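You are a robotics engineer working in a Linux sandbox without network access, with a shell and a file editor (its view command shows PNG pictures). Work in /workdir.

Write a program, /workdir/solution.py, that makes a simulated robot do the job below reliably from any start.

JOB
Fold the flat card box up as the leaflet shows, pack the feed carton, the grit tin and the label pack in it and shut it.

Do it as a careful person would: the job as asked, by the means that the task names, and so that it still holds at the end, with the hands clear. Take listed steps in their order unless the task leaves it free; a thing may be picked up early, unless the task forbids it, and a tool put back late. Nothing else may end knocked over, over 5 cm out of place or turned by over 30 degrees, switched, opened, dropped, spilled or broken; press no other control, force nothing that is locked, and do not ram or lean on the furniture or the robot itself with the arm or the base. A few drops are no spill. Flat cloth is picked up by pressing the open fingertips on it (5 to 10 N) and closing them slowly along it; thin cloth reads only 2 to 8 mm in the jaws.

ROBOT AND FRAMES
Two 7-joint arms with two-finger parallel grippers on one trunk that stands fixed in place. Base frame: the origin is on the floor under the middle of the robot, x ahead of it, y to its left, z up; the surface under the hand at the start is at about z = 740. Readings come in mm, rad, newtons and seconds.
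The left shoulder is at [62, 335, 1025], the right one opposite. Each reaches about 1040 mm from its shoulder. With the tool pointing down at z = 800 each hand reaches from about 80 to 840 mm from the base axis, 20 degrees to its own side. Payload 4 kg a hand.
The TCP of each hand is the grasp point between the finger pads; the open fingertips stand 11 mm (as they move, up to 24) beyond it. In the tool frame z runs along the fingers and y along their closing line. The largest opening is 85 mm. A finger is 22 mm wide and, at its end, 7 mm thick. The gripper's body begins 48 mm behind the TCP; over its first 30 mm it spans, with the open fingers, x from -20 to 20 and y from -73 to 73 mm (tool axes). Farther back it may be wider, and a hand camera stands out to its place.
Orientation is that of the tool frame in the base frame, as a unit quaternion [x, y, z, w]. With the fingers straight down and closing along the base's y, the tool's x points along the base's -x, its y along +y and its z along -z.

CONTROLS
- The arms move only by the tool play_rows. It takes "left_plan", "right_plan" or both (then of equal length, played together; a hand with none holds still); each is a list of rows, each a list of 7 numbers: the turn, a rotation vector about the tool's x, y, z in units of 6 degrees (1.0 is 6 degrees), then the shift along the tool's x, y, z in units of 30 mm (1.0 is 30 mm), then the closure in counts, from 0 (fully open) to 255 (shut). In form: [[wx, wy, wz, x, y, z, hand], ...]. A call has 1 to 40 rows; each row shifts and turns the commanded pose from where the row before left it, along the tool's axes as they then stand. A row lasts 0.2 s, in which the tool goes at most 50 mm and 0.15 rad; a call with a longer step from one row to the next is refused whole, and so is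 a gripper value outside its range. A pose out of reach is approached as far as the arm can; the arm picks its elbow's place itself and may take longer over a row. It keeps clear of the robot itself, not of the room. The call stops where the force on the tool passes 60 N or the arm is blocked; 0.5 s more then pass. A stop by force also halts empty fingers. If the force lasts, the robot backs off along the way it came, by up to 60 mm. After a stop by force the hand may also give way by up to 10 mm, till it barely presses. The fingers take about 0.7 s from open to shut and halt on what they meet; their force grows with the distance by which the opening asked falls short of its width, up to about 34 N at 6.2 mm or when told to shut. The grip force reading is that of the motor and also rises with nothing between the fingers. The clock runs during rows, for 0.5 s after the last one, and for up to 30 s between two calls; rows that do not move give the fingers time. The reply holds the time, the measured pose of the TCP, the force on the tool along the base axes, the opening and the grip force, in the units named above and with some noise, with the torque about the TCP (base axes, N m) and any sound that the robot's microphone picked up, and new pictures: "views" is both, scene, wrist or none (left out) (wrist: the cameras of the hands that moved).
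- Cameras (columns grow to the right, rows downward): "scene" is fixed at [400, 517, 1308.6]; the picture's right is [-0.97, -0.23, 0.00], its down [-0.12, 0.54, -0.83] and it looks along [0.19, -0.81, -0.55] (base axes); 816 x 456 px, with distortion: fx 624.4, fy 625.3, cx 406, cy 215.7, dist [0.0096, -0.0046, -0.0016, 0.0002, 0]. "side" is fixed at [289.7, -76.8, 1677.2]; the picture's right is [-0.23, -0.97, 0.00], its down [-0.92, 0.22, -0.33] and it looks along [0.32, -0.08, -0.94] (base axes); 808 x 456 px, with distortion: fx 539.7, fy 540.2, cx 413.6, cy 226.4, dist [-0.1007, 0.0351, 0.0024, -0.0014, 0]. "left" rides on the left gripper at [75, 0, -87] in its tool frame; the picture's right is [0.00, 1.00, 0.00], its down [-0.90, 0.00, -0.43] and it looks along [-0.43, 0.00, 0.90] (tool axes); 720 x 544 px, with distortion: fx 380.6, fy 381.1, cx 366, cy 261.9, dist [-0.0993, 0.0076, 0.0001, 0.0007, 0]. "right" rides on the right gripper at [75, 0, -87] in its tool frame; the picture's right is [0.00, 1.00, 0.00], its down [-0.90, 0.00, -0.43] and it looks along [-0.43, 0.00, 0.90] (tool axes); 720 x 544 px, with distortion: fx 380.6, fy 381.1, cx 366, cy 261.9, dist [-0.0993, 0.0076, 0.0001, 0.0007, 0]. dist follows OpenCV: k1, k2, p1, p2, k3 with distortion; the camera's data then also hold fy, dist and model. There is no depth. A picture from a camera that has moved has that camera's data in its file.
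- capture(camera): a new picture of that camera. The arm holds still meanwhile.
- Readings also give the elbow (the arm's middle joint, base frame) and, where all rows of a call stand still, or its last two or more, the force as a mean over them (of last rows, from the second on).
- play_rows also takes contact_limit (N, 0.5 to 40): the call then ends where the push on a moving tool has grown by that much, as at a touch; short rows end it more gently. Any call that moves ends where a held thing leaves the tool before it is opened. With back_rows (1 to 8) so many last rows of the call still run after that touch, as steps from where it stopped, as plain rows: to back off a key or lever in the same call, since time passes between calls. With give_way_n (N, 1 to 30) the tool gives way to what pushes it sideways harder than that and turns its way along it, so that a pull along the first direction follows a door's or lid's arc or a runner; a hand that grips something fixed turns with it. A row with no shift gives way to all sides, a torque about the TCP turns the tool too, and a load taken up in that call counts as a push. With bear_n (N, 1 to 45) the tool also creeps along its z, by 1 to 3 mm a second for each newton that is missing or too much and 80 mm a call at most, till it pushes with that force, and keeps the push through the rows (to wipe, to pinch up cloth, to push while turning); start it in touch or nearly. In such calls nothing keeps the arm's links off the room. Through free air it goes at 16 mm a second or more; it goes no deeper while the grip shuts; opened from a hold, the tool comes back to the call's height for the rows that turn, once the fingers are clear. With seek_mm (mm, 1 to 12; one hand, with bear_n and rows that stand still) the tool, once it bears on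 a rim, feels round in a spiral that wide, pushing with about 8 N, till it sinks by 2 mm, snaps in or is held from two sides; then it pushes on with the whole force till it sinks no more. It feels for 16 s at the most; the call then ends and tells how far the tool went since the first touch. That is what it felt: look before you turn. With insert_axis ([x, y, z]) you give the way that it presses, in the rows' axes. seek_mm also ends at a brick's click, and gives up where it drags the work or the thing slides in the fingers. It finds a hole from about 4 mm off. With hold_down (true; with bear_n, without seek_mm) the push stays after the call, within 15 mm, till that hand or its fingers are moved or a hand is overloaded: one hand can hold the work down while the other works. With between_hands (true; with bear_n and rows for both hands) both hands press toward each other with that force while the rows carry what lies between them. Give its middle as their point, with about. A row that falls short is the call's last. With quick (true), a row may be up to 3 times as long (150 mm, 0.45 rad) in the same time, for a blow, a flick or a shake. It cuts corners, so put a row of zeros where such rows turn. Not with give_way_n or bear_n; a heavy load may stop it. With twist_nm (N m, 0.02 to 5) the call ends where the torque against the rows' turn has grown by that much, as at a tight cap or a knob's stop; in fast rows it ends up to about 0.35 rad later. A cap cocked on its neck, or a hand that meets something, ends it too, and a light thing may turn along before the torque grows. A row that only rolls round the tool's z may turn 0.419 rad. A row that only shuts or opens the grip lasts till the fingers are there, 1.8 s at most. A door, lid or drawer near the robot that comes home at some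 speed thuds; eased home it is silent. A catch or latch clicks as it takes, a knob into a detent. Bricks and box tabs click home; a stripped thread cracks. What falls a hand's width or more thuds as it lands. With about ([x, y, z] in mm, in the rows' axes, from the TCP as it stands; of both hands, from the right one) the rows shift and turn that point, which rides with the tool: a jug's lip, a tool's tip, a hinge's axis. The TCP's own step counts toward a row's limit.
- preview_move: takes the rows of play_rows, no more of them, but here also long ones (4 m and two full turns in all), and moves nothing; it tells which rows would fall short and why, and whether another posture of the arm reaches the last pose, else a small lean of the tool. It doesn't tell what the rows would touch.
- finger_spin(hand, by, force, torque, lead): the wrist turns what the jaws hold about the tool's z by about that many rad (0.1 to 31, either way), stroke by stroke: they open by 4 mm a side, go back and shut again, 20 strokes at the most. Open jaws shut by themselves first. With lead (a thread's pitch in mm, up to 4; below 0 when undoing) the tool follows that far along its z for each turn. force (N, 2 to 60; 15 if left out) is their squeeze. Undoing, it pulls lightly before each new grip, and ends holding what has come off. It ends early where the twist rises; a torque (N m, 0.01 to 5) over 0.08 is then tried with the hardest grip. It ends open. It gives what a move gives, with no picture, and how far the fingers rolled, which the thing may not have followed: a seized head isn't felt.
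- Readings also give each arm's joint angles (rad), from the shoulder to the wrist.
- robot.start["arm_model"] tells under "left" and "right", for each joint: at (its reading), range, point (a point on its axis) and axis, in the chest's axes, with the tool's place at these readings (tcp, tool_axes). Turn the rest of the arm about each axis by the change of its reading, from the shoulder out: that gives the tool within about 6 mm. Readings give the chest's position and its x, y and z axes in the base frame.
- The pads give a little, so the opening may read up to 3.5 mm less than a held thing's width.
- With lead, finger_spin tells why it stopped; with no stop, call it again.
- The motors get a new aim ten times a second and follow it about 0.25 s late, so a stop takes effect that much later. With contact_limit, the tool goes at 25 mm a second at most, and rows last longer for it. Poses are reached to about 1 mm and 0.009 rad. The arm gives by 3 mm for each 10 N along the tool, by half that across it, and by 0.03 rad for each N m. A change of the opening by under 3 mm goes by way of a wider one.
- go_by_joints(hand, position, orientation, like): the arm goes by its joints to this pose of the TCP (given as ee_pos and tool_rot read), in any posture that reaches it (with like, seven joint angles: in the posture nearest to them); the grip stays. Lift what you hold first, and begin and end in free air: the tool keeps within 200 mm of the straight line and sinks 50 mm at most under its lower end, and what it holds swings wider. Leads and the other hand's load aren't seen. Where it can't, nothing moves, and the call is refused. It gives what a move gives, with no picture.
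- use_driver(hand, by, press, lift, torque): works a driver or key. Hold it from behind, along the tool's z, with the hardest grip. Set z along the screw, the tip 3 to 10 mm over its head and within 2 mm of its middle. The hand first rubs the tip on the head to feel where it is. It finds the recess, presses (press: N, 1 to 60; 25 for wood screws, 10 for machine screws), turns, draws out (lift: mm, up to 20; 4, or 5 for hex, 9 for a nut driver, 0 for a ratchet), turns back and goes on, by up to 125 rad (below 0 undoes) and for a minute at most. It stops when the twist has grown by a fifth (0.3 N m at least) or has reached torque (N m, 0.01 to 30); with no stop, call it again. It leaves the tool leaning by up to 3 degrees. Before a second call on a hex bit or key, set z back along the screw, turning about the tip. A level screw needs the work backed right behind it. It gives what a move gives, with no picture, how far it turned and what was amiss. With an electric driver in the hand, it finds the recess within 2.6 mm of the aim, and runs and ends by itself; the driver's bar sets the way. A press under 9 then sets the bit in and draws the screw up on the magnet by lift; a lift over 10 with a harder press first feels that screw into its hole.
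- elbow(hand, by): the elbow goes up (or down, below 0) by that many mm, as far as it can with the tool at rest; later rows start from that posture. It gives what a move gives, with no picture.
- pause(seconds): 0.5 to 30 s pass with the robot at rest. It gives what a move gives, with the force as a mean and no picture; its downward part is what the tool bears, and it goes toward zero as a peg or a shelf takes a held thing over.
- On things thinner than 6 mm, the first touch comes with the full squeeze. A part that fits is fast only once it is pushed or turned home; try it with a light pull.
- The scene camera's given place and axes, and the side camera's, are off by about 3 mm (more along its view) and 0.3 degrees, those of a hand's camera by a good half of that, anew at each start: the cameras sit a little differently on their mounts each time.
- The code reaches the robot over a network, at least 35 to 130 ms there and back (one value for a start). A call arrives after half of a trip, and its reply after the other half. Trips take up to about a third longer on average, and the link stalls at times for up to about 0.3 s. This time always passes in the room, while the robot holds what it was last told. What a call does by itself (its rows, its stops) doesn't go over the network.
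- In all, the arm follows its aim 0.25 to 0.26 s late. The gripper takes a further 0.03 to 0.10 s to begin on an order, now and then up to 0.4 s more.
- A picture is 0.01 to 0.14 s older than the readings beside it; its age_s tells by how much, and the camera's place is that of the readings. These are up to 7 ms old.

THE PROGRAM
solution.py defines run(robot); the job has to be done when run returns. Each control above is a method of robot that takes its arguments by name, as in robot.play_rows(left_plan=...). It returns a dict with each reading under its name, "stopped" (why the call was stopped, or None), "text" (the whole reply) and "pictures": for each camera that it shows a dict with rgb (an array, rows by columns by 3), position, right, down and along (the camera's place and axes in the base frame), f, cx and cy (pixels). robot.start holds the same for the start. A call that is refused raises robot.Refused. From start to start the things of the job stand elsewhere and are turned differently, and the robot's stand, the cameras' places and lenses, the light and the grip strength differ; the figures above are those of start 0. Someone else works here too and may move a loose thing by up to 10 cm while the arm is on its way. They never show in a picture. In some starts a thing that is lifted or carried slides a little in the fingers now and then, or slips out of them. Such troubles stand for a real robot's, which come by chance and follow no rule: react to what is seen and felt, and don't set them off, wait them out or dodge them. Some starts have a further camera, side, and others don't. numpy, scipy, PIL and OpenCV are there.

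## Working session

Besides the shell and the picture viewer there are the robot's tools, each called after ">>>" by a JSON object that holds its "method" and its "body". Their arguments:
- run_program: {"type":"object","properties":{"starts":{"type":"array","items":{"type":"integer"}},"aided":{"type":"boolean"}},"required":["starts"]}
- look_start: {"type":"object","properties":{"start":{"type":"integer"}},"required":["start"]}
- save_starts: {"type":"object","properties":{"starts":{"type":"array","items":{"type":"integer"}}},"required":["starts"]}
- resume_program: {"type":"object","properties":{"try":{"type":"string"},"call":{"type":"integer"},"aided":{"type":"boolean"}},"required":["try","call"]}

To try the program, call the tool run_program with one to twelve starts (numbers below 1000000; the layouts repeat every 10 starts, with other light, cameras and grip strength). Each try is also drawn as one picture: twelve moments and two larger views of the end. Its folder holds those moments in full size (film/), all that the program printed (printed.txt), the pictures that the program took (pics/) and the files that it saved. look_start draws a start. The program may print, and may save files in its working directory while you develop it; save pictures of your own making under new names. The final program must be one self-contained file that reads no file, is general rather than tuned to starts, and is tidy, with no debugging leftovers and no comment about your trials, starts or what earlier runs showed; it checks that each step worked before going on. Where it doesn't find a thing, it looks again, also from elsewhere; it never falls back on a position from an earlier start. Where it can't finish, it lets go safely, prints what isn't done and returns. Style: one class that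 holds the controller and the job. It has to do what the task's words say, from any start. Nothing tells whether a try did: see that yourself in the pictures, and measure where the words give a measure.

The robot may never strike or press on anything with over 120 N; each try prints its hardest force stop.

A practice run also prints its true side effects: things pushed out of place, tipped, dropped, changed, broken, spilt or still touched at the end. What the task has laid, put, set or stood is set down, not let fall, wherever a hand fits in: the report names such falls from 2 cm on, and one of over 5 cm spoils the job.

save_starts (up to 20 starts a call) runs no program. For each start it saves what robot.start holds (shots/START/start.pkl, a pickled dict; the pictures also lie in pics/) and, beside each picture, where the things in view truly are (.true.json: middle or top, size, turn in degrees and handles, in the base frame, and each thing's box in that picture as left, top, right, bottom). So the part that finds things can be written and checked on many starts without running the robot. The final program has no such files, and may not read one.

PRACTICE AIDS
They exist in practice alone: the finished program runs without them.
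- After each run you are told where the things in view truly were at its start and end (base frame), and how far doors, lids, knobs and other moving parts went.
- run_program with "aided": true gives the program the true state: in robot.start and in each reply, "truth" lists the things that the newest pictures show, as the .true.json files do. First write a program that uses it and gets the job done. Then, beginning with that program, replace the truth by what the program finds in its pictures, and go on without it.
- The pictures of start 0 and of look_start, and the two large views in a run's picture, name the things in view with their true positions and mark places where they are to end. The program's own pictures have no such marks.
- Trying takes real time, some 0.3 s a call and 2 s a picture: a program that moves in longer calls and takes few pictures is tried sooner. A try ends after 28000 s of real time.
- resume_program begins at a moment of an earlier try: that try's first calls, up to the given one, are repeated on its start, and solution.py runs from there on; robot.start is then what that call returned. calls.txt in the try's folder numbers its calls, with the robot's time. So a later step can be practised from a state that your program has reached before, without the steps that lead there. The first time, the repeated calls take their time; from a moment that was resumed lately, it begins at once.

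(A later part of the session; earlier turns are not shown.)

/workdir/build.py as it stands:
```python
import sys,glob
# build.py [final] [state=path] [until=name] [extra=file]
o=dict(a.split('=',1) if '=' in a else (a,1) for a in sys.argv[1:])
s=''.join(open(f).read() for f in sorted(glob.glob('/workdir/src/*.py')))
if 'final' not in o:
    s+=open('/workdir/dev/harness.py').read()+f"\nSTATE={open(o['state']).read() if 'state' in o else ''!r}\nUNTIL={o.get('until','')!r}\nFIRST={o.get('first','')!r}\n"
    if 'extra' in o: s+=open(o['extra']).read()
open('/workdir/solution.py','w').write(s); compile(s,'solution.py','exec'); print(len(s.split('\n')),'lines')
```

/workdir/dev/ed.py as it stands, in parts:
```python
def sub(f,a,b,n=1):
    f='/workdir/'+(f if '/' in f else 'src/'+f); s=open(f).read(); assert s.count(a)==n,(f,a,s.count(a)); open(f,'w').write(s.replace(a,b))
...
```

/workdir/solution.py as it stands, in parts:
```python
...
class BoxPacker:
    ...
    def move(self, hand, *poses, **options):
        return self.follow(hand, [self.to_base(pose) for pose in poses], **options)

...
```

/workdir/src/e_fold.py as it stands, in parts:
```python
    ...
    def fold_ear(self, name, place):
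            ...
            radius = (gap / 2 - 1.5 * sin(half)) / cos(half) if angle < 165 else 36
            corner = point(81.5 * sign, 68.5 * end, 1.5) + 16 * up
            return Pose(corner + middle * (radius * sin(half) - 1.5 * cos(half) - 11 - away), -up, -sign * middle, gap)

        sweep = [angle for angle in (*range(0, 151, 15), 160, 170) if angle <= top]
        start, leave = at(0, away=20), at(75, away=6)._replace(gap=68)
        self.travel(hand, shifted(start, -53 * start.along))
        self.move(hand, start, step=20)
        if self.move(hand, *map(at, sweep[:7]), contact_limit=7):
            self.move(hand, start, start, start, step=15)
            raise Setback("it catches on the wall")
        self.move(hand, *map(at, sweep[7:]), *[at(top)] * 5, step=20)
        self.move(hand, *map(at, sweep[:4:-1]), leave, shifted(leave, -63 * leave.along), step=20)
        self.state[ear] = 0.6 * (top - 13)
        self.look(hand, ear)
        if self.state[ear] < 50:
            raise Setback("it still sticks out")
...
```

View /tmp/a.png

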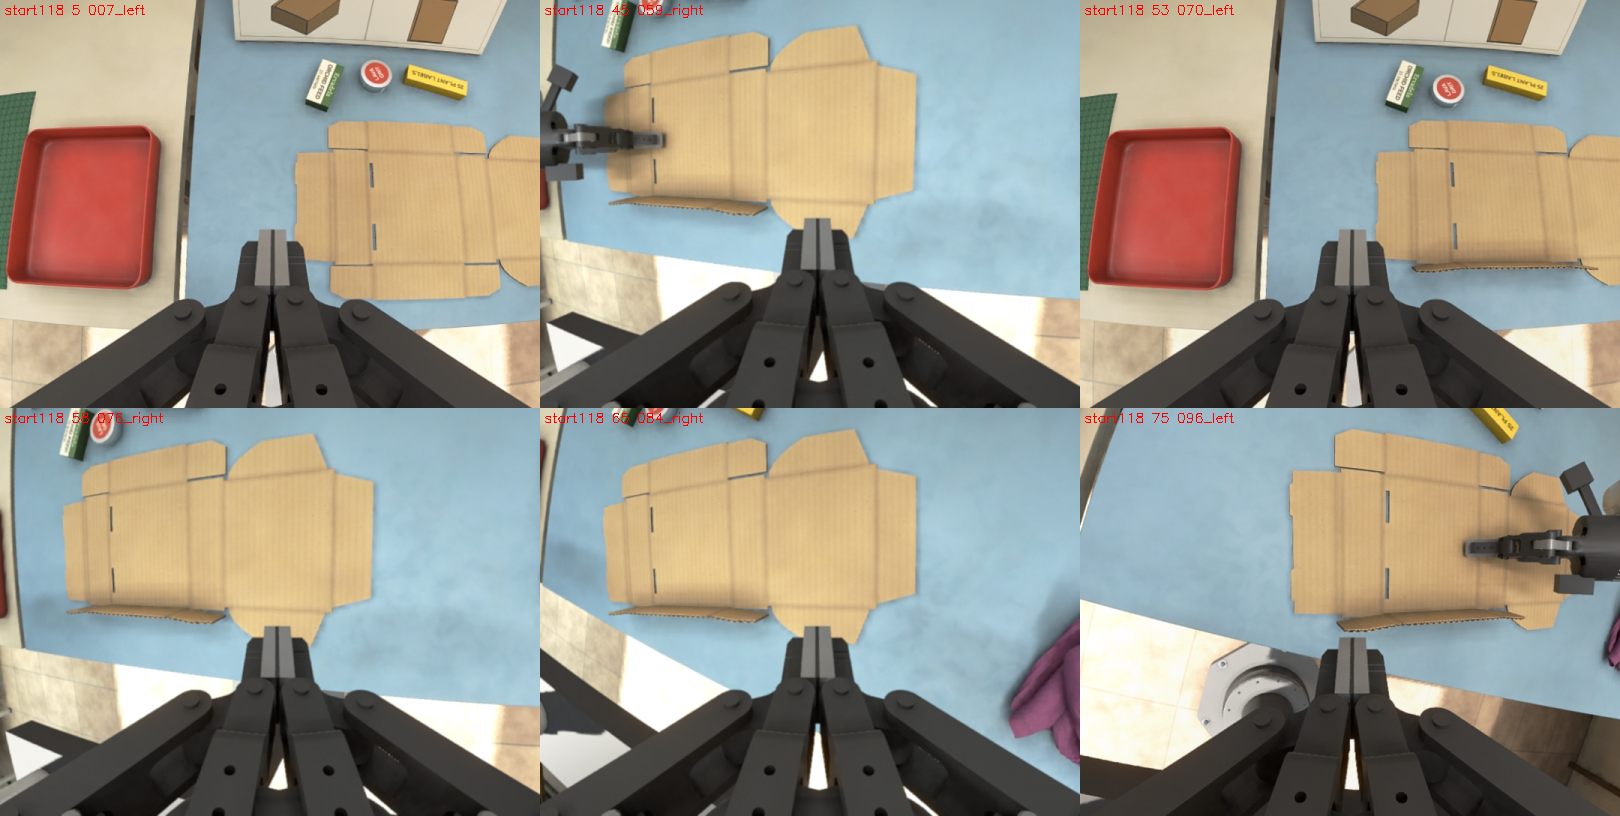

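```bash
cd /workdir; for f in runs/0[3-6]*/log.txt; do v=$(grep -o "wt=85/[0-9]*" $f | tail -1); [ -n "$v" ] && echo -n "$(echo $f | cut -d/ -f2 | sed s/_start/:/)=${v#wt=85/} "; done; echo; grep -n "press_tabs\|click" runs/066_start1003/log.txt | cut -c1-160
```

```text
050:1=79 052:0=78 052:1=79 052:2=86 052:3=78 052:4=79 052:5=79 052:6=79 052:7=79 052:8=79 052:9=79 053:0=80 053:1=80 053:2=79 053:3=79 053:4=78 053:5=79 053:6=77 053:8=79 053:9=80 054:1=78 054:10=78 054:12=78 054:13=85 054:14=78 054:15=79 054:16=81 054:18=79 054:19=79 054:7=78 055:20=78 055:22=79 055:23=79 055:24=78 055:25=78 055:26=79 055:27=78 055:28=78 055:29=77 058:60=78 058:61=72 058:62=78 058:63=78 058:64=79 058:65=78 058:66=79 058:67=79 058:68=79 058:69=79 059:70=79 059:71=79 059:72=79 059:73=78 059:74=78 059:75=79 059:76=78 059:77=79 059:78=78 059:79=78 060:80=88 060:82=79 060:83=79 060:84=80 060:85=78 060:86=80 060:87=79 060:89=76 062:95=35 063:90=78 063:95=80 064:90=79 064:93=78 064:95=80 064:96=78 066:1000=78 066:1001=79 066:1002=78 066:1003=78 066:1004=79 066:1005=78 066:1006=79 066:1007=79 066:1008=79 066:1009=79 
138:121   press_tabs l tip[  3.6 -65.2  32.5] d[-2.9  1.8  9.3] F[-6.5 -4.5 15.5] g15.8 oF[ 0.4  2.2 37.4]
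139:122   press_tabs l tip[  4.1 -67.4  29.5] d[-2.2 -0.3  6.4] F[-5.3 -5.9 12.1] g11.6 oF[-0.2  2.4 38.1]
140:123   press_tabs l tip[  4.6 -68.   28.1] d[-1.8 -0.3  7.9] F[-4.4 -6.5 14. ] g10.9 oF[-1.9  1.2 37.3]
141:124   press_tabs l tip[  5.9 -67.8  24.1] d[-0.5 -0.2  7.9] F[-3.4 -5.8 13.2] g10.9 oF[-0.3  2.6 37. ]
142:125   press_tabs l tip[  6.  -67.9  23.6] d[-0.4 -0.2 11.4] F[-5.3 -7.  21.3] g10.9 oF[-0.2  1.8 37.3]
143:126   press_tabs l tip[  6.2 -67.9  23.1] d[-0.2 -0.3 14. ] F[-6.3 -7.9 23.6] g10.1 oF[ 0.5  1.7 37.3]
144:127   press_tabs l tip[  6.2 -68.   22.8] d[-0.1 -0.3 15.7] F[-5.5 -8.  26.1] g10.1 oF[ 0.5  3.2 37.3]
145:128   press_tabs l tip[  5.8 -67.9  22.2] d[-0.4 -0.2 17.2] F[ -8.3 -10.9  30.2] g10.1 oF[ 0.8  2.4 37.3]
146:129   press_tabs l tip[  5.9 -67.8  21.9] d[-0.4 -0.1 18.9] F[-7.2 -9.9 32.9] g10.1 oF[-0.6  1.2 37. ]
147:130   press_tabs l tip[  6.1 -67.6  21.3] d[-0.1  0.2 20.4] F[ -6.5 -10.2  34.1] g10.5 oF[ 0.7  2.3 37.3]
148:131   press_tabs l tip[  6.2 -67.5  20.9] d[-0.   0.3 22. ] F[ -7.2 -11.7  38.2] g10.5 oF[ 0.   1.4 36.8]
149:132   press_tabs l tip[  6.3 -67.5  20.7] d[ 0.1  0.3 23.9] F[ -8.2 -12.6  39.9] g10.5 oF[ 0.5  1.3 37.2]
150:133   press_tabs l tip[  6.1 -67.2  20.5] d[-0.1  0.5 25.7] F[ -9.  -12.9  43.7] g10.5 oF[ 0.4  2.5 36.9]
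151:134   press_tabs l tip[  5.3 -67.2  21.9] d[-0.5  0.5 27.4] F[-0.4  2.2  2.7] g20.2 oF[ 0.4  2.2 38.4]
152:135   press_tabs l tip[  6.8 -66.9  29.9] d[ 0.5  1.3 -1. ] F[1.  1.3 0.3] g20.3 oF[-0.5  2.1 38.3]
156:139   press_tabs l tip[  7.5 -66.4  25.3] d[1.2 0.5 2.2] F[-0.2  0.5  2.1] g14.4 oF[-0.6  1.8 39. ]
157:140   press_tabs l tip[  7.7 -68.8  24.1] d[ 1.3 -1.7  0.9] F[ 0.5 -3.1  2.3] g9.5 oF[ 0.1  2.5 37.8]
158:141   press_tabs l tip[  7.8 -68.8  24. ] d[ 1.3 -1.2  3.7] F[-1.7 -4.2  8.6] g9.5 oF[-0.6  1.  37.4]
159:142   press_tabs l tip[  7.9 -68.8  23.7] d[ 1.4 -1.2  7.4] F[-2.8 -4.8 14.7] g9.2 oF[-0.4  0.9 37.6]
160:143   press_tabs l tip[  7.7 -68.8  23.1] d[ 1.2 -1.2 10.8] F[-4.8 -5.5 20.4] g9.2 oF[ 0.3  1.3 36.5]
161:144   press_tabs l tip[  7.7 -68.8  22. ] d[ 1.3 -1.1 12.9] F[-5.  -6.7 25. ] g9.3 oF[-0.8  2.3 37.5]
162:145   press_tabs l tip[  7.5 -68.5  21.7] d[ 1.1 -0.8 14.6] F[-4.8 -7.3 25.6] g9.3 oF[ 0.6  1.9 36.5]
163:146   press_tabs l tip[  7.4 -68.6  21.1] d[ 1.1 -0.9 16.1] F[-3.4 -6.8 28.5] g9.3 oF[ 0.6  0.6 36.7]
164:147   press_tabs l tip[  7.6 -68.3  20.4] d[ 1.4 -0.7 17.4] F[-4.1 -6.3 28.6] g9.3 oF[-0.4  1.4 36.9]
165:148    ! heard: click, click
166:148   press_tabs l tip[  7.6 -68.3  20.1] d[ 1.4 -0.7 19.1] F[-4.9 -8.  33.3] g9.3 oF[ 1.1  2.5 36.4]
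167:149   press_tabs l tip[  7.3 -68.6  20.3] d[ 1.3 -0.9 19.6] F[-0.4  0.4  0.7] g20.1 oF[ 0.3  0.7 37. ]
168:150   press_tabs l tip[  5.9 -67.9  31.2] d[-0.4  0.4  0.2] F[-0.9  0.3 -0.3] g20.1 oF[-0.3  2.  38. ]
```

```bash
cd /workdir; for r in 052_start2 054_start13 060_start80 058_start61 066_start1003; do echo == $r; grep -o "^[0-9]* .*fw=[0-9/]* wt=[0-9]*/[0-9]* iw=[0-9/]*" runs/$r/log.txt | sed -E 's/^([0-9]+) .*(fw=[0-9/]*) (wt=[0-9/]*) (iw=[0-9/]*)/\1:\3,\4/' | awk -F: '$2!=p{printf "%s ",$0} {p=$2}'; echo; grep -B2 -A1 "heard" runs/$r/log.txt | cut -c1-130 | head -14; done
```

```text
== 052_start2
110:wt=6/3,iw=76/78 169:wt=85/86,iw=95/93 
160   press_tabs l tip[ 43.5 -64.   17.9] d[ 2.9  2.7 -0.2] F[-1.2 -7.3 54.3] g11.4 oF[ 6.9  2.9 33.7]
161         truth  f=90.3 w=69.3 i=110.7 fl[9.  2.1 1.1] y-5 t0
162    ! heard: click, click
162   press_tabs l tip[ 42.8 -63.9  16.2] d[ 2.4  3.  -1.8] F[-2.6 -4.6 46.5] g19.3 oF[ 6.9  1.6 32.9]
== 054_start13
118:wt=6/2,iw=75/78 159:wt=85/85,iw=95/94 
141   bear r tip[ 2.8 48.6  6.4] d[ 7.6 -3.7 16.7] F[ 4.5 -2.6 33.3] g0.0
142   bear r tip[ 2.7 48.6  6.3] d[ 3.8 -3.3 18.8] F[-5.3 -1.4 39.3] g0.0
143    ! heard: click, click
143    ! stopped in row 1 (left hand): the held thing left the tool; the commanded pose is now the measured one
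== 060_start80
128:wt=6/5,iw=73/74 154:wt=85/88,iw=95/91 
144   press_tabs r tip[  7.4 -68.2  22.8] d[ 0.8 -0.5 23.5] F[-8.2 -2.  41.1] g9.0 oF[ 0.2  0.4 35. ]
145   press_tabs r tip[  7.5 -68.2  21.5] d[ 1.  -0.4 24.2] F[-8.8 -1.3 42.3] g9.5 oF[-0.6 -0.4 36.1]
146    ! heard: click, click
146    ! stopped in row 1 (right hand): the held thing left the tool; the commanded pose is now the measured one
== 058_start61
97:wt=6/1,iw=74/78 138:wt=85/79,iw=95/100 456:wt=85/78,iw=95/100 481:wt=85/79,iw=95/100 501:wt=85/74,iw=95/104 539:wt=85/72,iw=95/106 
131   press_tabs r tip[  8.3 -69.   23.3] d[ 1.6 -1.5 23.7] F[-6.7  2.1 38.5] g9.7 oF[ 0.6 -0.3 38.9]
132   press_tabs r tip[  8.2 -68.9  22.5] d[ 1.6 -1.4 25. ] F[-6.9  1.7 39.9] g9.7 oF[ 0.3 -0.8 38.9]
133    ! heard: click, click
133   press_tabs r tip[  8.4 -69.1  21.5] d[ 1.8 -1.5 26. ] F[-9.5  0.9 43.3] g9.7 oF[ 1.7 -0.9 38.8]
== 066_start1003
115:wt=6/2,iw=74/77 153:wt=85/78,iw=95/101 
146   press_tabs l tip[  7.4 -68.6  21.1] d[ 1.1 -0.9 16.1] F[-3.4 -6.8 28.5] g9.3 oF[ 0.6  0.6 36.7]
147   press_tabs l tip[  7.6 -68.3  20.4] d[ 1.4 -0.7 17.4] F[-4.1 -6.3 28.6] g9.3 oF[-0.4  1.4 36.9]
148    ! heard: click, click
148   press_tabs l tip[  7.6 -68.3  20.1] d[ 1.4 -0.7 19.1] F[-4.9 -8.  33.3] g9.3 oF[ 1.1  2.5 36.4]
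```

```bash
cd /workdir; python3 - <<'E'
exec(open('dev/ed.py').read())
sub('e_fold.py','if self.move(hand, *map(at, sweep[:7]), contact_limit=7):','if self.move(hand, *map(at, sweep[:7]), contact_limit=7 + 2 * self.retry):')
E
python3 build.py final; cp -r src keep/src_068; diff runs/067_start110/solution.py solution.py; grep -n "open(\|truth\|pickle\|imwrite\|import " solution.py; python3 -m pyflakes solution.py 2>&1 | head; cat src/f_pack.py src/g_shut.py
```

```text
1472 lines
987c987
<         if self.move(hand, *map(at, sweep[:7]), contact_limit=7):
---
>         if self.move(hand, *map(at, sweep[:7]), contact_limit=7 + 2 * self.retry):
7:import collections
8:import itertools
9:import re
11:import cv2
12:import numpy as np
13:from scipy.spatial.transform import Rotation
python3.13: No module named pyflakes

    # ------------------------------------------------------------------ packing

    @staticmethod
    def gripping(foot, heading, pitch, roll, gap):
        """The pose of jaws round a thing that lies along a heading, as low as their lean allows."""
        along = down(roll, pitch) @ np.array([heading, np.cross(Z, heading), Z])
        return Pose(foot + (1.5 + 11 * abs(sin(pitch)) + (gap / 2 + 7) * abs(sin(roll))) * Z, along, heading, gap)

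    def taking(self, thing, grasp, slack):
        """The pose round a thing where it lies, with the jaws so much wider than it."""
        (origin, axes), foot = self.frame(), self.frame(thing)[0]
        heading = turn(Z, self.state[thing, "yaw"] + grasp.spin)[:, 0]
        return self.gripping((foot - origin) @ axes, heading @ axes, grasp.pitch, grasp.roll, self.size(thing)[1] + slack)

    def putting(self, thing, grasp, slack):
        """The pose round a thing where it is let go in the box."""
        (x, y), width = SPOTS[thing], self.size(thing)[1]
        return self.gripping(point(x, max(y, FINGER_ROOM + width / 2), CARD), X, grasp.pitch, grasp.roll / 2, width + slack)

    def surroundings(self, thing, margin):
        """The map of heights round a thing. What is packed already lies at its spot."""
        origin, axes = self.frame()
        for packed in set(ITEMS) - self.found:
            self.place_model(packed, origin + axes @ point(*SPOTS[packed], CARD), axes[:, 0])
        return self.heights(["box", *set(ITEMS) - {thing}], margin)

    def keeps_apart(self, hand, pose):
        """Whether a hand at a pose stays clear of the other one where that waits."""
        apart = pose.tip - 250 * pose.along - self.lookout(OTHER[hand]).tip
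        return np.hypot(max(apart[0], 0), max(apart[1] if hand == self.back else -apart[1], 0)) > 115

    def choose_grasp(self, thing):
        """The most upright grasp that has room at the thing and reaches both the thing and the box."""
        is_round = self.is_round(thing)
        grasps = itertools.product(HANDS, range(0, 360, 15 if is_round else 180),
                                   range(-20, 31, 5), [0] if is_round else range(-20, 21, 4))
        options, heights = [], {margin: self.surroundings(thing, margin) for margin in (2, 8)}
        for grasp in itertools.starmap(Grasp, grasps):
            take, put = self.taking(thing, grasp, SLACK), self.putting(thing, grasp, 0)
            spare = min(self.spare_reach(grasp.hand, shifted(pose, lift * Z)) for pose in (take, put) for lift in (0, CARRY))
            if take.camera[0] > -0.5 and spare > -8 and self.keeps_apart(grasp.hand, take):
                across = abs(self.state[thing, "y"] - SHOULDERS[grasp.hand][1])
                awkward = abs(grasp.pitch) + 3 * abs(grasp.roll) - 15 * take.camera[0] + across / 20
                options += [(awkward - min(spare, 15) - 3 * margin, margin, grasp) for margin in heights]
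        for _, margin, grasp in sorted(options):
            take = self.taking(thing, grasp, SLACK)
            coming = [gripper_points(shifted(take, -back * take.along)) + 2 * Z for back in (0, 12, 24)]
            span = take.gap / 2 * np.cross(take.along, take.camera)
            between = take.tip + 12 * Z + np.linspace(-span, span, 16)
            if self.is_clear(np.vstack([*coming, between]), heights[margin]):
                return grasp
        return None

    def way_clear(self, thing):
        """The shortest free way, in the base frame, to where the jaws get round a thing."""
        before, outline = self.state, self.solids(thing, as_seen=False)[0]
        raised = self.surroundings(thing, 0) > self.state[thing, "z"] + 8
        ways = [point(x, y, 0) for x, y in itertools.product(range(-72, 73, 8), repeat=2)]
        for way in sorted(ways, key=np.linalg.norm)[1:]:
            overlaps = [raised[self.cover(raised.shape, [self.on_map(outline + share * way)]) > 0].sum() for share in (0, 0.5, 1)]
            if max(overlaps) == overlaps[0]:
                self.state = {**before, (thing, "x"): before[thing, "x"] + way[0], (thing, "y"): before[thing, "y"] + way[1]}
                grasp, self.state = self.choose_grasp(thing), before
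                if grasp:
                    return way + 7 * unit(way)
        raise Setback("there is no room for the jaws round it")

    def drag_clear(self, thing):
        """Gives the jaws room at a thing: one that lies on the box is drawn aside by pressing on its top."""
        (origin, axes), (foot, turned) = self.frame(), self.frame(thing)
        top = (foot + turned[:, 2] * self.size(thing)[2] - origin) @ axes
        if abs(top[0]) > 80 or not -72 < top[1] < 254:
            return self.make_room("packing", wide=True)
        way = self.way_clear(thing)
        if top[1] < 72:
            hand, end = self.front, -Y
            self.park(*HANDS)
            self.hold(self.back, point(0, 170, CARD), -45, 20)
        else:
            hand, end = self.back, Y
            self.hold_front_wall(45, 15)
        poses = [Pose(top + 4 * unit(way) @ axes, -Z, camera) for camera in (X, end)]
        pose = max(poses, key=lambda each: self.is_clear(gripper_points(each), self.surroundings(thing, 2)))
        self.travel(hand, shifted(pose, 35 * Z))
        self.move(hand, shifted(pose, -15 * Z), contact_limit=3)
        self.bear(hand, 7)
        self.follow(hand, [(self.aim[hand][0] + way, self.aim[hand][1], 0)], step=6)
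        self.move(hand, self.here(hand), shifted(self.here(hand), 40 * Z), step=10)
        self.place_model(thing, foot + way, turned[:, 0])
        self.let_go()
        self.park(*HANDS)
        self.look(hand)

    def hover(self, thing):
        """Brings a hand over a thing, following it where it has been moved, and gives the grasp."""
        just_found = False
        for _ in range(5):
            grasp = self.choose_grasp(thing)
            if not grasp:
                self.drag_clear(thing)
            else:
                take = self.taking(thing, grasp, SLACK)
                self.park(OTHER[grasp.hand])
                view = self.view_from(grasp.hand, shifted(take, -80 * take.along), 130)
                if self.locate(thing, [view], 140) or just_found:
                    seen, just_found = self.taking(thing, grasp, SLACK), False
                    if np.linalg.norm(seen.tip - take.tip) < 12 and seen.camera @ take.camera > cos(12):
                        return grasp
                    continue
            self.find(thing)
            just_found = True
        raise Setback("no hand gets round it")

    def pick_up(self, thing, grasp):
        hand, width = grasp.hand, self.size(thing)[1]
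        take = self.taking(thing, grasp, SLACK)
        self.move(hand, shifted(take, -28 * take.along))
        if self.move(hand, take, contact_limit=5):
            if self.here(hand).tip[2] > take.tip[2] + 6:
                raise Setback("the fingers came down on something")
            self.state[thing, "z"] += self.here(hand).tip[2] - take.tip[2] + 2
        self.move(hand, *[self.taking(thing, grasp, 4)] * 2)
        self.set_gap(hand, width - 7)
        if thing in self.strayed and self.reading[hand + "_finger_gap"] < width - 5:
            self.state[thing, "stance"] = ON_EDGE
            width = self.size(thing)[1]
            self.set_gap(hand, width - 7)
        if not width - 5 < self.reading[hand + "_finger_gap"] < width + 6:
            raise Setback("the jaws haven't got it")

    def set_down(self, thing, grasp):
        """Carries the held thing over its spot, allows for how it sits in the jaws, and lowers it till it touches."""
        hand, (origin, axes) = grasp.hand, self.frame()
        take, put = self.taking(thing, grasp, -7), self.putting(thing, grasp, -7)
        grip = put.tip[2] - CARD
        self.move(hand, shifted(take, CARRY * Z), shifted(take, CARRY * Z + (put.tip - take.tip) * [0.3, 0.3, 0]), step=25, carrying=True)
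        target = put
        for _ in range(3):
            self.move(hand, shifted(target, CARRY * Z), step=25, carrying=True)
            held, heading = origin + axes @ (self.here(hand).tip - grip * Z), axes @ put.camera
            target = shifted(put, -self.seat(thing, self.view(hand), held, heading) @ axes)
            self.move(hand, shifted(target, CARRY * Z), shifted(target, 26 * Z), step=20, carrying=True)
            self.move(hand, shifted(target, -8 * Z), contact_limit=3, carrying=True)
            if self.here(hand).tip[2] < target.tip[2] + 11:
                break
        else:
            raise Setback("it doesn't come down on the box's floor")
        self.place_model(thing, origin + axes @ (put.tip - grip * Z), axes @ put.camera)
        rest = shifted(self.here(hand), 0.5 * Z)._replace(gap=self.size(thing)[1] + 10)
        self.move(hand, rest, rest, rest, shifted(rest, -28 * rest.along), step=15)

    def seat(self, thing, view, foot, heading):
        """How far the held thing sits from where it should in the jaws, as far as a view shows."""
        best, offset = 0.5, np.zeros(3)
        for slip in (0, -9, 9, -18, 18):
            self.place_model(thing, foot + slip * heading, heading)
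            quality = self.fit(thing, [view], spans=(24, 12, 6, 3))
            if quality > best + 0.05:
                best, offset = quality, self.frame(thing)[0] - foot
        return offset

    def place_model(self, thing, foot, heading):
        values = *(foot - self.state["table"] * Z), np.degrees(np.arctan2(heading[1], heading[0])), 0.0
        self.state.update(zip(((thing, key) for key in ("x", "y", "z", "yaw", "tilt")), values))

    def push_to_spot(self, thing, grasp):
        """Pushes a thing from where it was let go toward the front wall, with the narrow side of shut fingers."""
        (x, y), half = SPOTS[thing], self.size(thing)[1] / 2
        options = [(hand, Pose(point(x, y + half + 12, CARD + 7), down(0, pitch), Y if hand == self.back else -Y))
                   for pitch in (0, 10, 20) for hand in (grasp.hand, OTHER[grasp.hand])]
        hand, end = max(options, key=lambda option: min(self.spare_reach(*option), 10))
        start = shifted(end, (FINGER_ROOM + half - y + 8) * Y)
        self.park(OTHER[hand])
        self.travel(hand, shifted(start, -25 * start.along), 70)
        self.move(hand, start, end, contact_limit=6)
        self.move(hand, shifted(self.here(hand), 5 * Y), shifted(start, -60 * start.along), step=20)

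    def lies_inside(self, thing, leeway):
        """Looks whether a thing lies in the box, that near to its spot and out of the way of lid and flap."""
        self.park(*HANDS)
        view, before = self.look(self.back if SPOTS[thing][1] < 0 else self.front), dict(self.state)
        origin, axes = self.frame()
        self.place_model(thing, origin + CARD * Z, axes[:, 0])
        if not self.locate(thing, [view], 85):
            self.state = before
            return False
        corners = (self.solids(thing, as_seen=False)[0] - origin) @ axes
        return bool((corners > (-75.5, -58, -10)).all() and (corners < (75.5, 70, 57)).all()
                    and np.linalg.norm(corners.mean(axis=0)[:2] - SPOTS[thing]) < leeway)

    def transfer(self, thing):
        """Takes a thing from wherever it lies to its spot."""
        self.park(*HANDS)
        self.look(self.back)
        grasp = self.hover(thing)
        try:
            self.pick_up(thing, grasp)
            self.set_down(thing, grasp)
            if SPOTS[thing][1] - self.size(thing)[1] / 2 < FINGER_ROOM - 4:
                self.push_to_spot(thing, grasp)
            if not self.lies_inside(thing, 12):
                raise Setback("it doesn't lie at its spot")
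        except Setback:
            self.strayed.add(thing)
            here = self.here(grasp.hand)
            if here.gap < self.size(thing)[1] < self.reading[grasp.hand + "_finger_gap"] + 5:
                self.move(grasp.hand, shifted(here, -here.tip[2] * Z), contact_limit=3)
            raise

    def pack(self, thing):
        """Packs a thing. After several setbacks, any place in the box that lets it shut will do."""
        self.let_go()
        if self.retry < 3 or not self.lies_inside(thing, 100):
            self.transfer(thing)
        self.found.discard(thing)

    # ------------------------------------------------------------------ shutting

    def raise_lid(self):
        """Holds lid and back wall up for a while, so that they stay high enough to reach under."""
        top = 84, 6, 20
        self.lift_by_flap(top)
        self.note(self.robot.pause(seconds=15))
        self.lead_lid(top, (45, 0, 66))
        self.release_flap(45)
        if self.state["back wall"] < 24:
            raise Setback("it lies too flat")

    @staticmethod
    def leaning_on(spot, normal, lean):
        """The pose of shut fingers that touch a surface with that edge of their tips which is nearest to it."""
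        return Pose(spot + 7 * np.tanh(4 * ray(lean) @ normal) * ray(lean), down(lean))

    def swing_lid_over(self):
        """Pushes back wall and lid over from behind, and frees the front hand."""
        self.hold_front_wall(62, 20)
        self.travel(self.back, Pose(point(0, 270, 62), down(-60)), 200)
        self.state.update({"back wall": 50, "lid": 38})
        way = ((14, 0, 60), (25, 0, 64), (35, 0, 66), (45, 0, 66), (55, 0, 65), (65, 3, 62), (75, 10, 60),
               (82, 20, 55), (86, 32, 55), (88, 45, 55), (89, 56, 55))
        self.move(self.back, *[self.leaning_on(*on_lid(wall, lid, 92), -lean) for wall, lid, lean in way], step=15)
        self.holder = None
        self.move(self.front, self.here(self.front), Pose(point(0, -72, 64), down(62)), Pose(point(0, -100, 66), down(62)), step=12)
        self.move(self.back, self.leaning_on(*on_lid(90, 63, 92), -55), step=15)

    def tuck_flap(self):
        """Takes lid and flap between the jaws, bends the flap in, and leads it down behind the front wall."""
        def on_top(lid, from_edge=18):
            return on_lid(90, lid, 133 - from_edge)[0] + 3 * Y

        def astride(lid, flap, from_edge=18, down_flap=26):
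            return self.jaws_between(on_lid(90, lid, down_flap, flap)[0] + 3 * Y, on_top(lid, from_edge))

        def work(*poses):
            self.move(self.front, *[pose for pose in poses for _ in range(2)], step=8)

        first = shifted(astride(63, 45), -3 * Y)
        self.move(self.front, Pose(point(0, -115, 90), down(50)), Pose(point(0, -90, 150), down(15), X, first.gap))
        self.move(self.front, *[shifted(first, point(0, -5, 25))] * 2, first, step=15)
        self.move(self.back, *[Pose(point(0, y, z), down(-50)) for y, z in ((10, 125), (95, 100), (92, 40))])
        self.move(self.back, self.leaning_on(point(0, 71, 40), Y, -50), step=6)
        work(*[shifted(astride(63, flap), -3 * Y) for flap in (60, 72)], *[astride(63, flap) for flap in range(84, 121, 12)])
        work(astride(66, 122), astride(69, 122), astride(72, 120, 19, 24), astride(75, 114, 20, 21), astride(78, 106, 21, 18))
        work(*[self.jaws_between(point(0, y, z), on_top(78, 22)) for y, z in ((-70, 60), (-80, 56))])
        for lid in (81, 85, 88, 90.5):
            work(self.jaws_between(point(0, -80, 56 - 1.2 * (lid - 77)), on_top(lid, 24)))
            if lid < 90 and self.force(self.front)[2] > 7:
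                raise Setback("the flap has come down on the front wall")
        clear = shifted(self.here(self.front), 3 * Z)._replace(gap=65)
        self.move(self.front, clear, clear, clear, shifted(clear, 40 * Z), step=15)
        self.move(self.back, Pose(point(0, 100, 50), down(-45)), Pose(point(0, 130, 150), down(-45)))

    def shut_lid(self):
        self.swing_lid_over()
        self.tuck_flap()
        self.park(*HANDS)
        self.state.update({"back wall": 90, "lid": 90, "flap": 90})
        self.look(self.front, "back wall+lid", "lid")
        if self.state["back wall"] + self.state["lid"] < 168:
            self.state["flap"] = 58
            raise Setback("it has sprung open")
```

>>> {"method": "run_program", "body": {"starts": [120,121,122,123,124,125,126,127,128,129], "aided": false}}

```text
start 120: the program ran to its end; ended at 766 s after 356 calls; force stops 0; side effects: none; picture: runs/068_start120/film.png
truly, at the start (base frame, mm): flat card box middle [523.0, -253.0, 741.0], turned -3.0 degrees; feed carton middle [643.0, 53.0, 749.0], turned 148.0 degrees; flat card box inside top [523.0, -251.0, 743.0], turned -3.0 degrees; grit tin middle [704.0, -104.0, 749.0], turned -10.0 degrees; label pack middle [714.0, -265.0, 749.0], turned -71.0 degrees; flat card box lid flap middle [536.0, 20.0, 741.0], turned to 0.0 degrees (shut 90.0, open 0.0); flat card box lid middle [532.0, -66.0, 741.0], turned to -0.0 degrees (shut 90.0, open 0.0); flat card box left lid wing middle [437.0, -58.0, 741.0], turned to 0.0 degrees (shut 90.0, open 0.0); flat card box right lid wing middle [628.0, -68.0, 741.0], turned to 0.0 degrees (shut 90.0, open 0.0); flat card box inner wall middle [516.0, -404.0, 741.0], turned to 0.0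 degrees (shut 90.0, open 0.0); flat card box wall top middle [517.0, -377.0, 741.0], turned to -0.0 degrees (shut 90.0, open 0.0); flat card box front wall middle [518.0, -349.0, 741.0], turned to -0.0 degrees (shut 90.0, open 0.0); flat card box left front ear middle [412.0, -345.0, 741.0], turned to -0.0 degrees (shut 90.0, open 0.0); red tray middle [490.0, 315.0, 760.0], turned -90.0 degrees; flat card box right front ear middle [624.0, -355.0, 741.0], turned to -0.0 degrees (shut 90.0, open 0.0); flat card box back wall middle [528.0, -157.0, 741.0], turned to -0.0 degrees (shut 90.0, open 0.0)
truly, at the end (base frame, mm): flat card box middle [437.0, -172.0, 741.0], turned -17.0 degrees; feed carton middle [403.0, -188.0, 752.0], turned 162.0 degrees; flat card box inside top [438.0, -170.0, 743.0], turned -17.0 degrees; grit tin middle [474.0, -206.0, 752.0], turned -9.0 degrees; label pack middle [447.0, -144.0, 752.0], turned -18.0 degrees; flat card box wall top middle [416.0, -237.0, 791.0], turned to 86.9 degrees (shut 90.0, open 0.0); flat card box left front ear middle [366.0, -221.0, 766.0], turned to 89.6 degrees (shut 90.0, open 0.0); flat card box front wall middle [415.0, -240.0, 766.0], turned to 89.4 degrees (shut 90.0, open 0.0); flat card box inner wall middle [418.0, -233.0, 767.0], turned to 92.3 degrees (shut 90.0, open 0.0); flat card box lid flap middle [419.0, -229.0, 766.0], turned to 85.4 degrees (shut 90.0, open 0.0); flat card box right front ear middle [467.0, -253.0, 766.0], turned to 89.6 degrees (shut 90.0, open 0.0); flat card box lid middle [439.0, -165.0, 788.0], turned to 94.3 degrees (shut 90.0, open 0.0); flat card box left side middle [359.0, -147.0, 766.0], turned to 89.5 degrees (shut 90.0, open 0.0); flat card box left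 lid wing middle [365.0, -144.0, 770.0], turned to 91.5 degrees (shut 90.0, open 0.0); flat card box left back ear middle [406.0, -90.0, 766.0], turned to 89.7 degrees (shut 90.0, open 0.0); flat card box back wall middle [459.0, -102.0, 766.0], turned to 87.6 degrees (shut 90.0, open 0.0)
truly, parts that move: flat card box lid flap turns from 90 (shut) to 0 (open) degrees: 0 at the start, -5.6 to 119.6 on the way, 85.4 at the end; flat card box lid turns from 90 (shut) to 0 (open) degrees: -0 at the start, -0.3 to 94.3 on the way, 94.3 at the end; flat card box left lid wing turns from 90 (shut) to 0 (open) degrees: 0 at the start, 0 to 160.4 on the way, 91.5 at the end; flat card box right lid wing turns from 90 (shut) to 0 (open) degrees: 0 at the start, 0 to 159.7 on the way, 91.2 at the end; flat card box inner wall turns from 90 (shut) to 0 (open) degrees: 0 at the start, 0 to 143.7 on the way, 92.3 at the end; flat card box wall top turns from 90 (shut) to 0 (open) degrees: -0 at the start, -0 to 88.5 on the way, 86.9 at the end; flat card box front wall turns from 90 (shut) to 0 (open) degrees: -0 at the start, -0.1 to 90.6 on the way, 89.4 at the end; flat card box left front ear turns from 90 (shut) to 0 (open) degrees: -0 at the start, -23.6 to 150.5 on the way, 89.6 at the end
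The box is folded, packed and shut.

start 121: the program ran to its end; ended at 732 s after 320 calls; force stops 0; side effects: none; picture: runs/068_start121/film.png
truly, at the start (base frame, mm): flat card box middle [533.0, -49.0, 741.0], turned 9.0 degrees; feed carton middle [764.0, 108.0, 749.0], turned 61.0 degrees; flat card box inside top [533.0, -47.0, 743.0], turned 9.0 degrees; grit tin middle [709.0, 216.0, 749.0], turned 13.0 degrees; label pack middle [724.0, -26.0, 749.0], turned -91.0 degrees; flat card box front wall middle [549.0, -144.0, 741.0], turned to -0.0 degrees (shut 90.0, open 0.0); flat card box wall top middle [553.0, -171.0, 741.0], turned to -0.0 degrees (shut 90.0, open 0.0); flat card box inner wall middle [557.0, -199.0, 741.0], turned to 0.0 degrees (shut 90.0, open 0.0); flat card box left front ear middle [444.0, -162.0, 741.0], turned to -0.0 degrees (shut 90.0, open 0.0); flat card box left side middle [428.0, -66.0, 741.0], turned to -0.0 degrees (shut 90.0, open 0.0); flat card box right front ear middle [653.0, -128.0, 741.0], turned to -0.0 degrees (shut 90.0, open 0.0); flat card box lid flap middle [490.0, 221.0, 741.0], turned to 0.0 degrees (shut 90.0, open 0.0); flat card box right side middle [638.0, -32.0, 741.0], turned to -0.0 degrees (shut 90.0, open 0.0); flat card box lid middle [504.0, 136.0, 741.0], turned to -0.0 degrees (shut 90.0, open 0.0); flat card box back wall middle [518.0, 46.0, 741.0], turned to -0.0 degrees (shut 90.0, open 0.0); flat card box right lid wing middle [597.0, 154.0, 741.0], turned to 0.0 degrees (shut 90.0, open 0.0)
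truly, at the end (base frame, mm): flat card box middle [531.0, -62.0, 741.0], turned 0.0 degrees; feed carton middle [505.0, -92.0, 752.0], turned 0.0 degrees; flat card box inside top [531.0, -60.0, 743.0], turned 0.0 degrees; grit tin middle [575.0, -84.0, 752.0], turned 11.0 degrees; label pack middle [529.0, -32.0, 752.0], turned -179.0 degrees; flat card box wall top middle [531.0, -130.0, 791.0], turned to 78.6 degrees (shut 90.0, open 0.0); flat card box left front ear middle [478.0, -130.0, 766.0], turned to 89.6 degrees (shut 90.0, open 0.0); flat card box front wall middle [531.0, -133.0, 766.0], turned to 89.5 degrees (shut 90.0, open 0.0); flat card box inner wall middle [531.0, -126.0, 768.0], turned to 100.4 degrees (shut 90.0, open 0.0); flat card box lid flap middle [531.0, -122.0, 769.0], turned to 86.7 degrees (shut 90.0, open 0.0); flat card box right front ear middle [583.0, -130.0, 766.0], turned to 89.6 degrees (shut 90.0, open 0.0); flat card box left lid wing middle [455.0, -58.0, 771.0], turned to 93.9 degrees (shut 90.0, open 0.0); flat card box lid middle [531.0, -55.0, 790.0], turned to 93.1 degrees (shut 90.0, open 0.0); flat card box left side middle [449.0, -62.0, 766.0], turned to 89.4 degrees (shut 90.0, open 0.0); flat card box left back ear middle [476.0, 6.0, 766.0], turned to 90.9 degrees (shut 90.0, open 0.0); flat card box back wall middle [530.0, 11.0, 766.0], turned to 87.6 degrees (shut 90.0, open 0.0)
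truly, parts that move: flat card box front wall turns from 90 (shut) to 0 (open) degrees: -0 at the start, -0.2 to 90.6 on the way, 89.5 at the end; flat card box wall top turns from 90 (shut) to 0 (open) degrees: -0 at the start, -0 to 80.5 on the way, 78.6 at the end; flat card box inner wall turns from 90 (shut) to 0 (open) degrees: 0 at the start, 0 to 145.9 on the way, 100.4 at the end; flat card box left front ear turns from 90 (shut) to 0 (open) degrees: -0 at the start, -22.2 to 154.8 on the way, 89.6 at the end; flat card box left side turns from 90 (shut) to 0 (open) degrees: -0 at the start, -0 to 144 on the way, 89.4 at the end; flat card box right front ear turns from 90 (shut) to 0 (open) degrees: -0 at the start, -6.7 to 154 on the way, 89.6 at the end; flat card box lid flap turns from 90 (shut) to 0 (open) degrees: 0 at the start, -4.9 to 120.3 on the way, 86.7 at the end; flat card box right side turns from 90 (shut) to 0 (open) degrees: -0 at the start, -0 to 137.8 on the way, 89.4 at the end
The box is folded, packed and shut.

start 122: the program ran to its end; ended at 749 s after 337 calls; force stops 0; side effects: none; picture: runs/068_start122/film.png
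truly, at the start (base frame, mm): flat card box middle [658.0, -100.0, 741.0], turned -178.0 degrees; feed carton middle [669.0, 166.0, 749.0], turned 99.0 degrees; flat card box inside top [658.0, -102.0, 743.0], turned -178.0 degrees; grit tin middle [774.0, 182.0, 749.0], turned 176.0 degrees; label pack middle [832.0, 28.0, 749.0], turned 89.0 degrees; flat card box right back ear middle [555.0, -199.0, 741.0], turned to 0.0 degrees (shut 90.0, open 0.0); flat card box right lid wing middle [568.0, -293.0, 741.0], turned to 0.0 degrees (shut 90.0, open 0.0); flat card box right side middle [551.0, -103.0, 741.0], turned to -0.0 degrees (shut 90.0, open 0.0); flat card box back wall middle [660.0, -196.0, 741.0], turned to -0.0 degrees (shut 90.0, open 0.0); flat card box lid middle [663.0, -287.0, 741.0], turned to 0.0 degrees (shut 90.0, open 0.0); flat card box right front ear middle [549.0, -6.0, 741.0], turned to -0.0 degrees (shut 90.0, open 0.0); red tray middle [640.0, 465.0, 760.0], turned -90.0 degrees; flat card box lid flap middle [666.0, -374.0, 741.0], turned to 0.0 degrees (shut 90.0, open 0.0); flat card box inner wall middle [653.0, 51.0, 741.0], turned to 0.0 degrees (shut 90.0, open 0.0); flat card box wall top middle [654.0, 24.0, 741.0], turned to -0.0 degrees (shut 90.0, open 0.0); flat card box front wall middle [655.0, -4.0, 741.0], turned to -0.0 degrees (shut 90.0, open 0.0)
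truly, at the end (base frame, mm): flat card box middle [546.0, -35.0, 741.0], turned -161.0 degrees; feed carton middle [513.0, -15.0, 752.0], turned 18.0 degrees; flat card box inside top [546.0, -37.0, 743.0], turned -161.0 degrees; grit tin middle [582.0, -5.0, 752.0], turned -169.0 degrees; label pack middle [553.0, -64.0, 752.0], turned 16.0 degrees; flat card box wall top middle [524.0, 30.0, 791.0], turned to 78.5 degrees (shut 90.0, open 0.0); flat card box right front ear middle [474.0, 13.0, 766.0], turned to 89.6 degrees (shut 90.0, open 0.0); flat card box front wall middle [523.0, 33.0, 766.0], turned to 89.5 degrees (shut 90.0, open 0.0); flat card box lid flap middle [527.0, 22.0, 772.0], turned to 87.6 degrees (shut 90.0, open 0.0); flat card box inner wall middle [525.0, 26.0, 768.0], turned to 100.5 degrees (shut 90.0, open 0.0); flat card box left front ear middle [574.0, 46.0, 766.0], turned to 89.6 degrees (shut 90.0, open 0.0); flat card box right lid wing middle [475.0, -63.0, 773.0], turned to 93.9 degrees (shut 90.0, open 0.0); flat card box lid middle [548.0, -42.0, 791.0], turned to 91.9 degrees (shut 90.0, open 0.0); flat card box right side middle [468.0, -61.0, 766.0], turned to 89.2 degrees (shut 90.0, open 0.0); flat card box right back ear middle [516.0, -117.0, 766.0], turned to 89.8 degrees (shut 90.0, open 0.0); flat card box back wall middle [569.0, -104.0, 766.0], turned to 87.4 degrees (shut 90.0, open 0.0)
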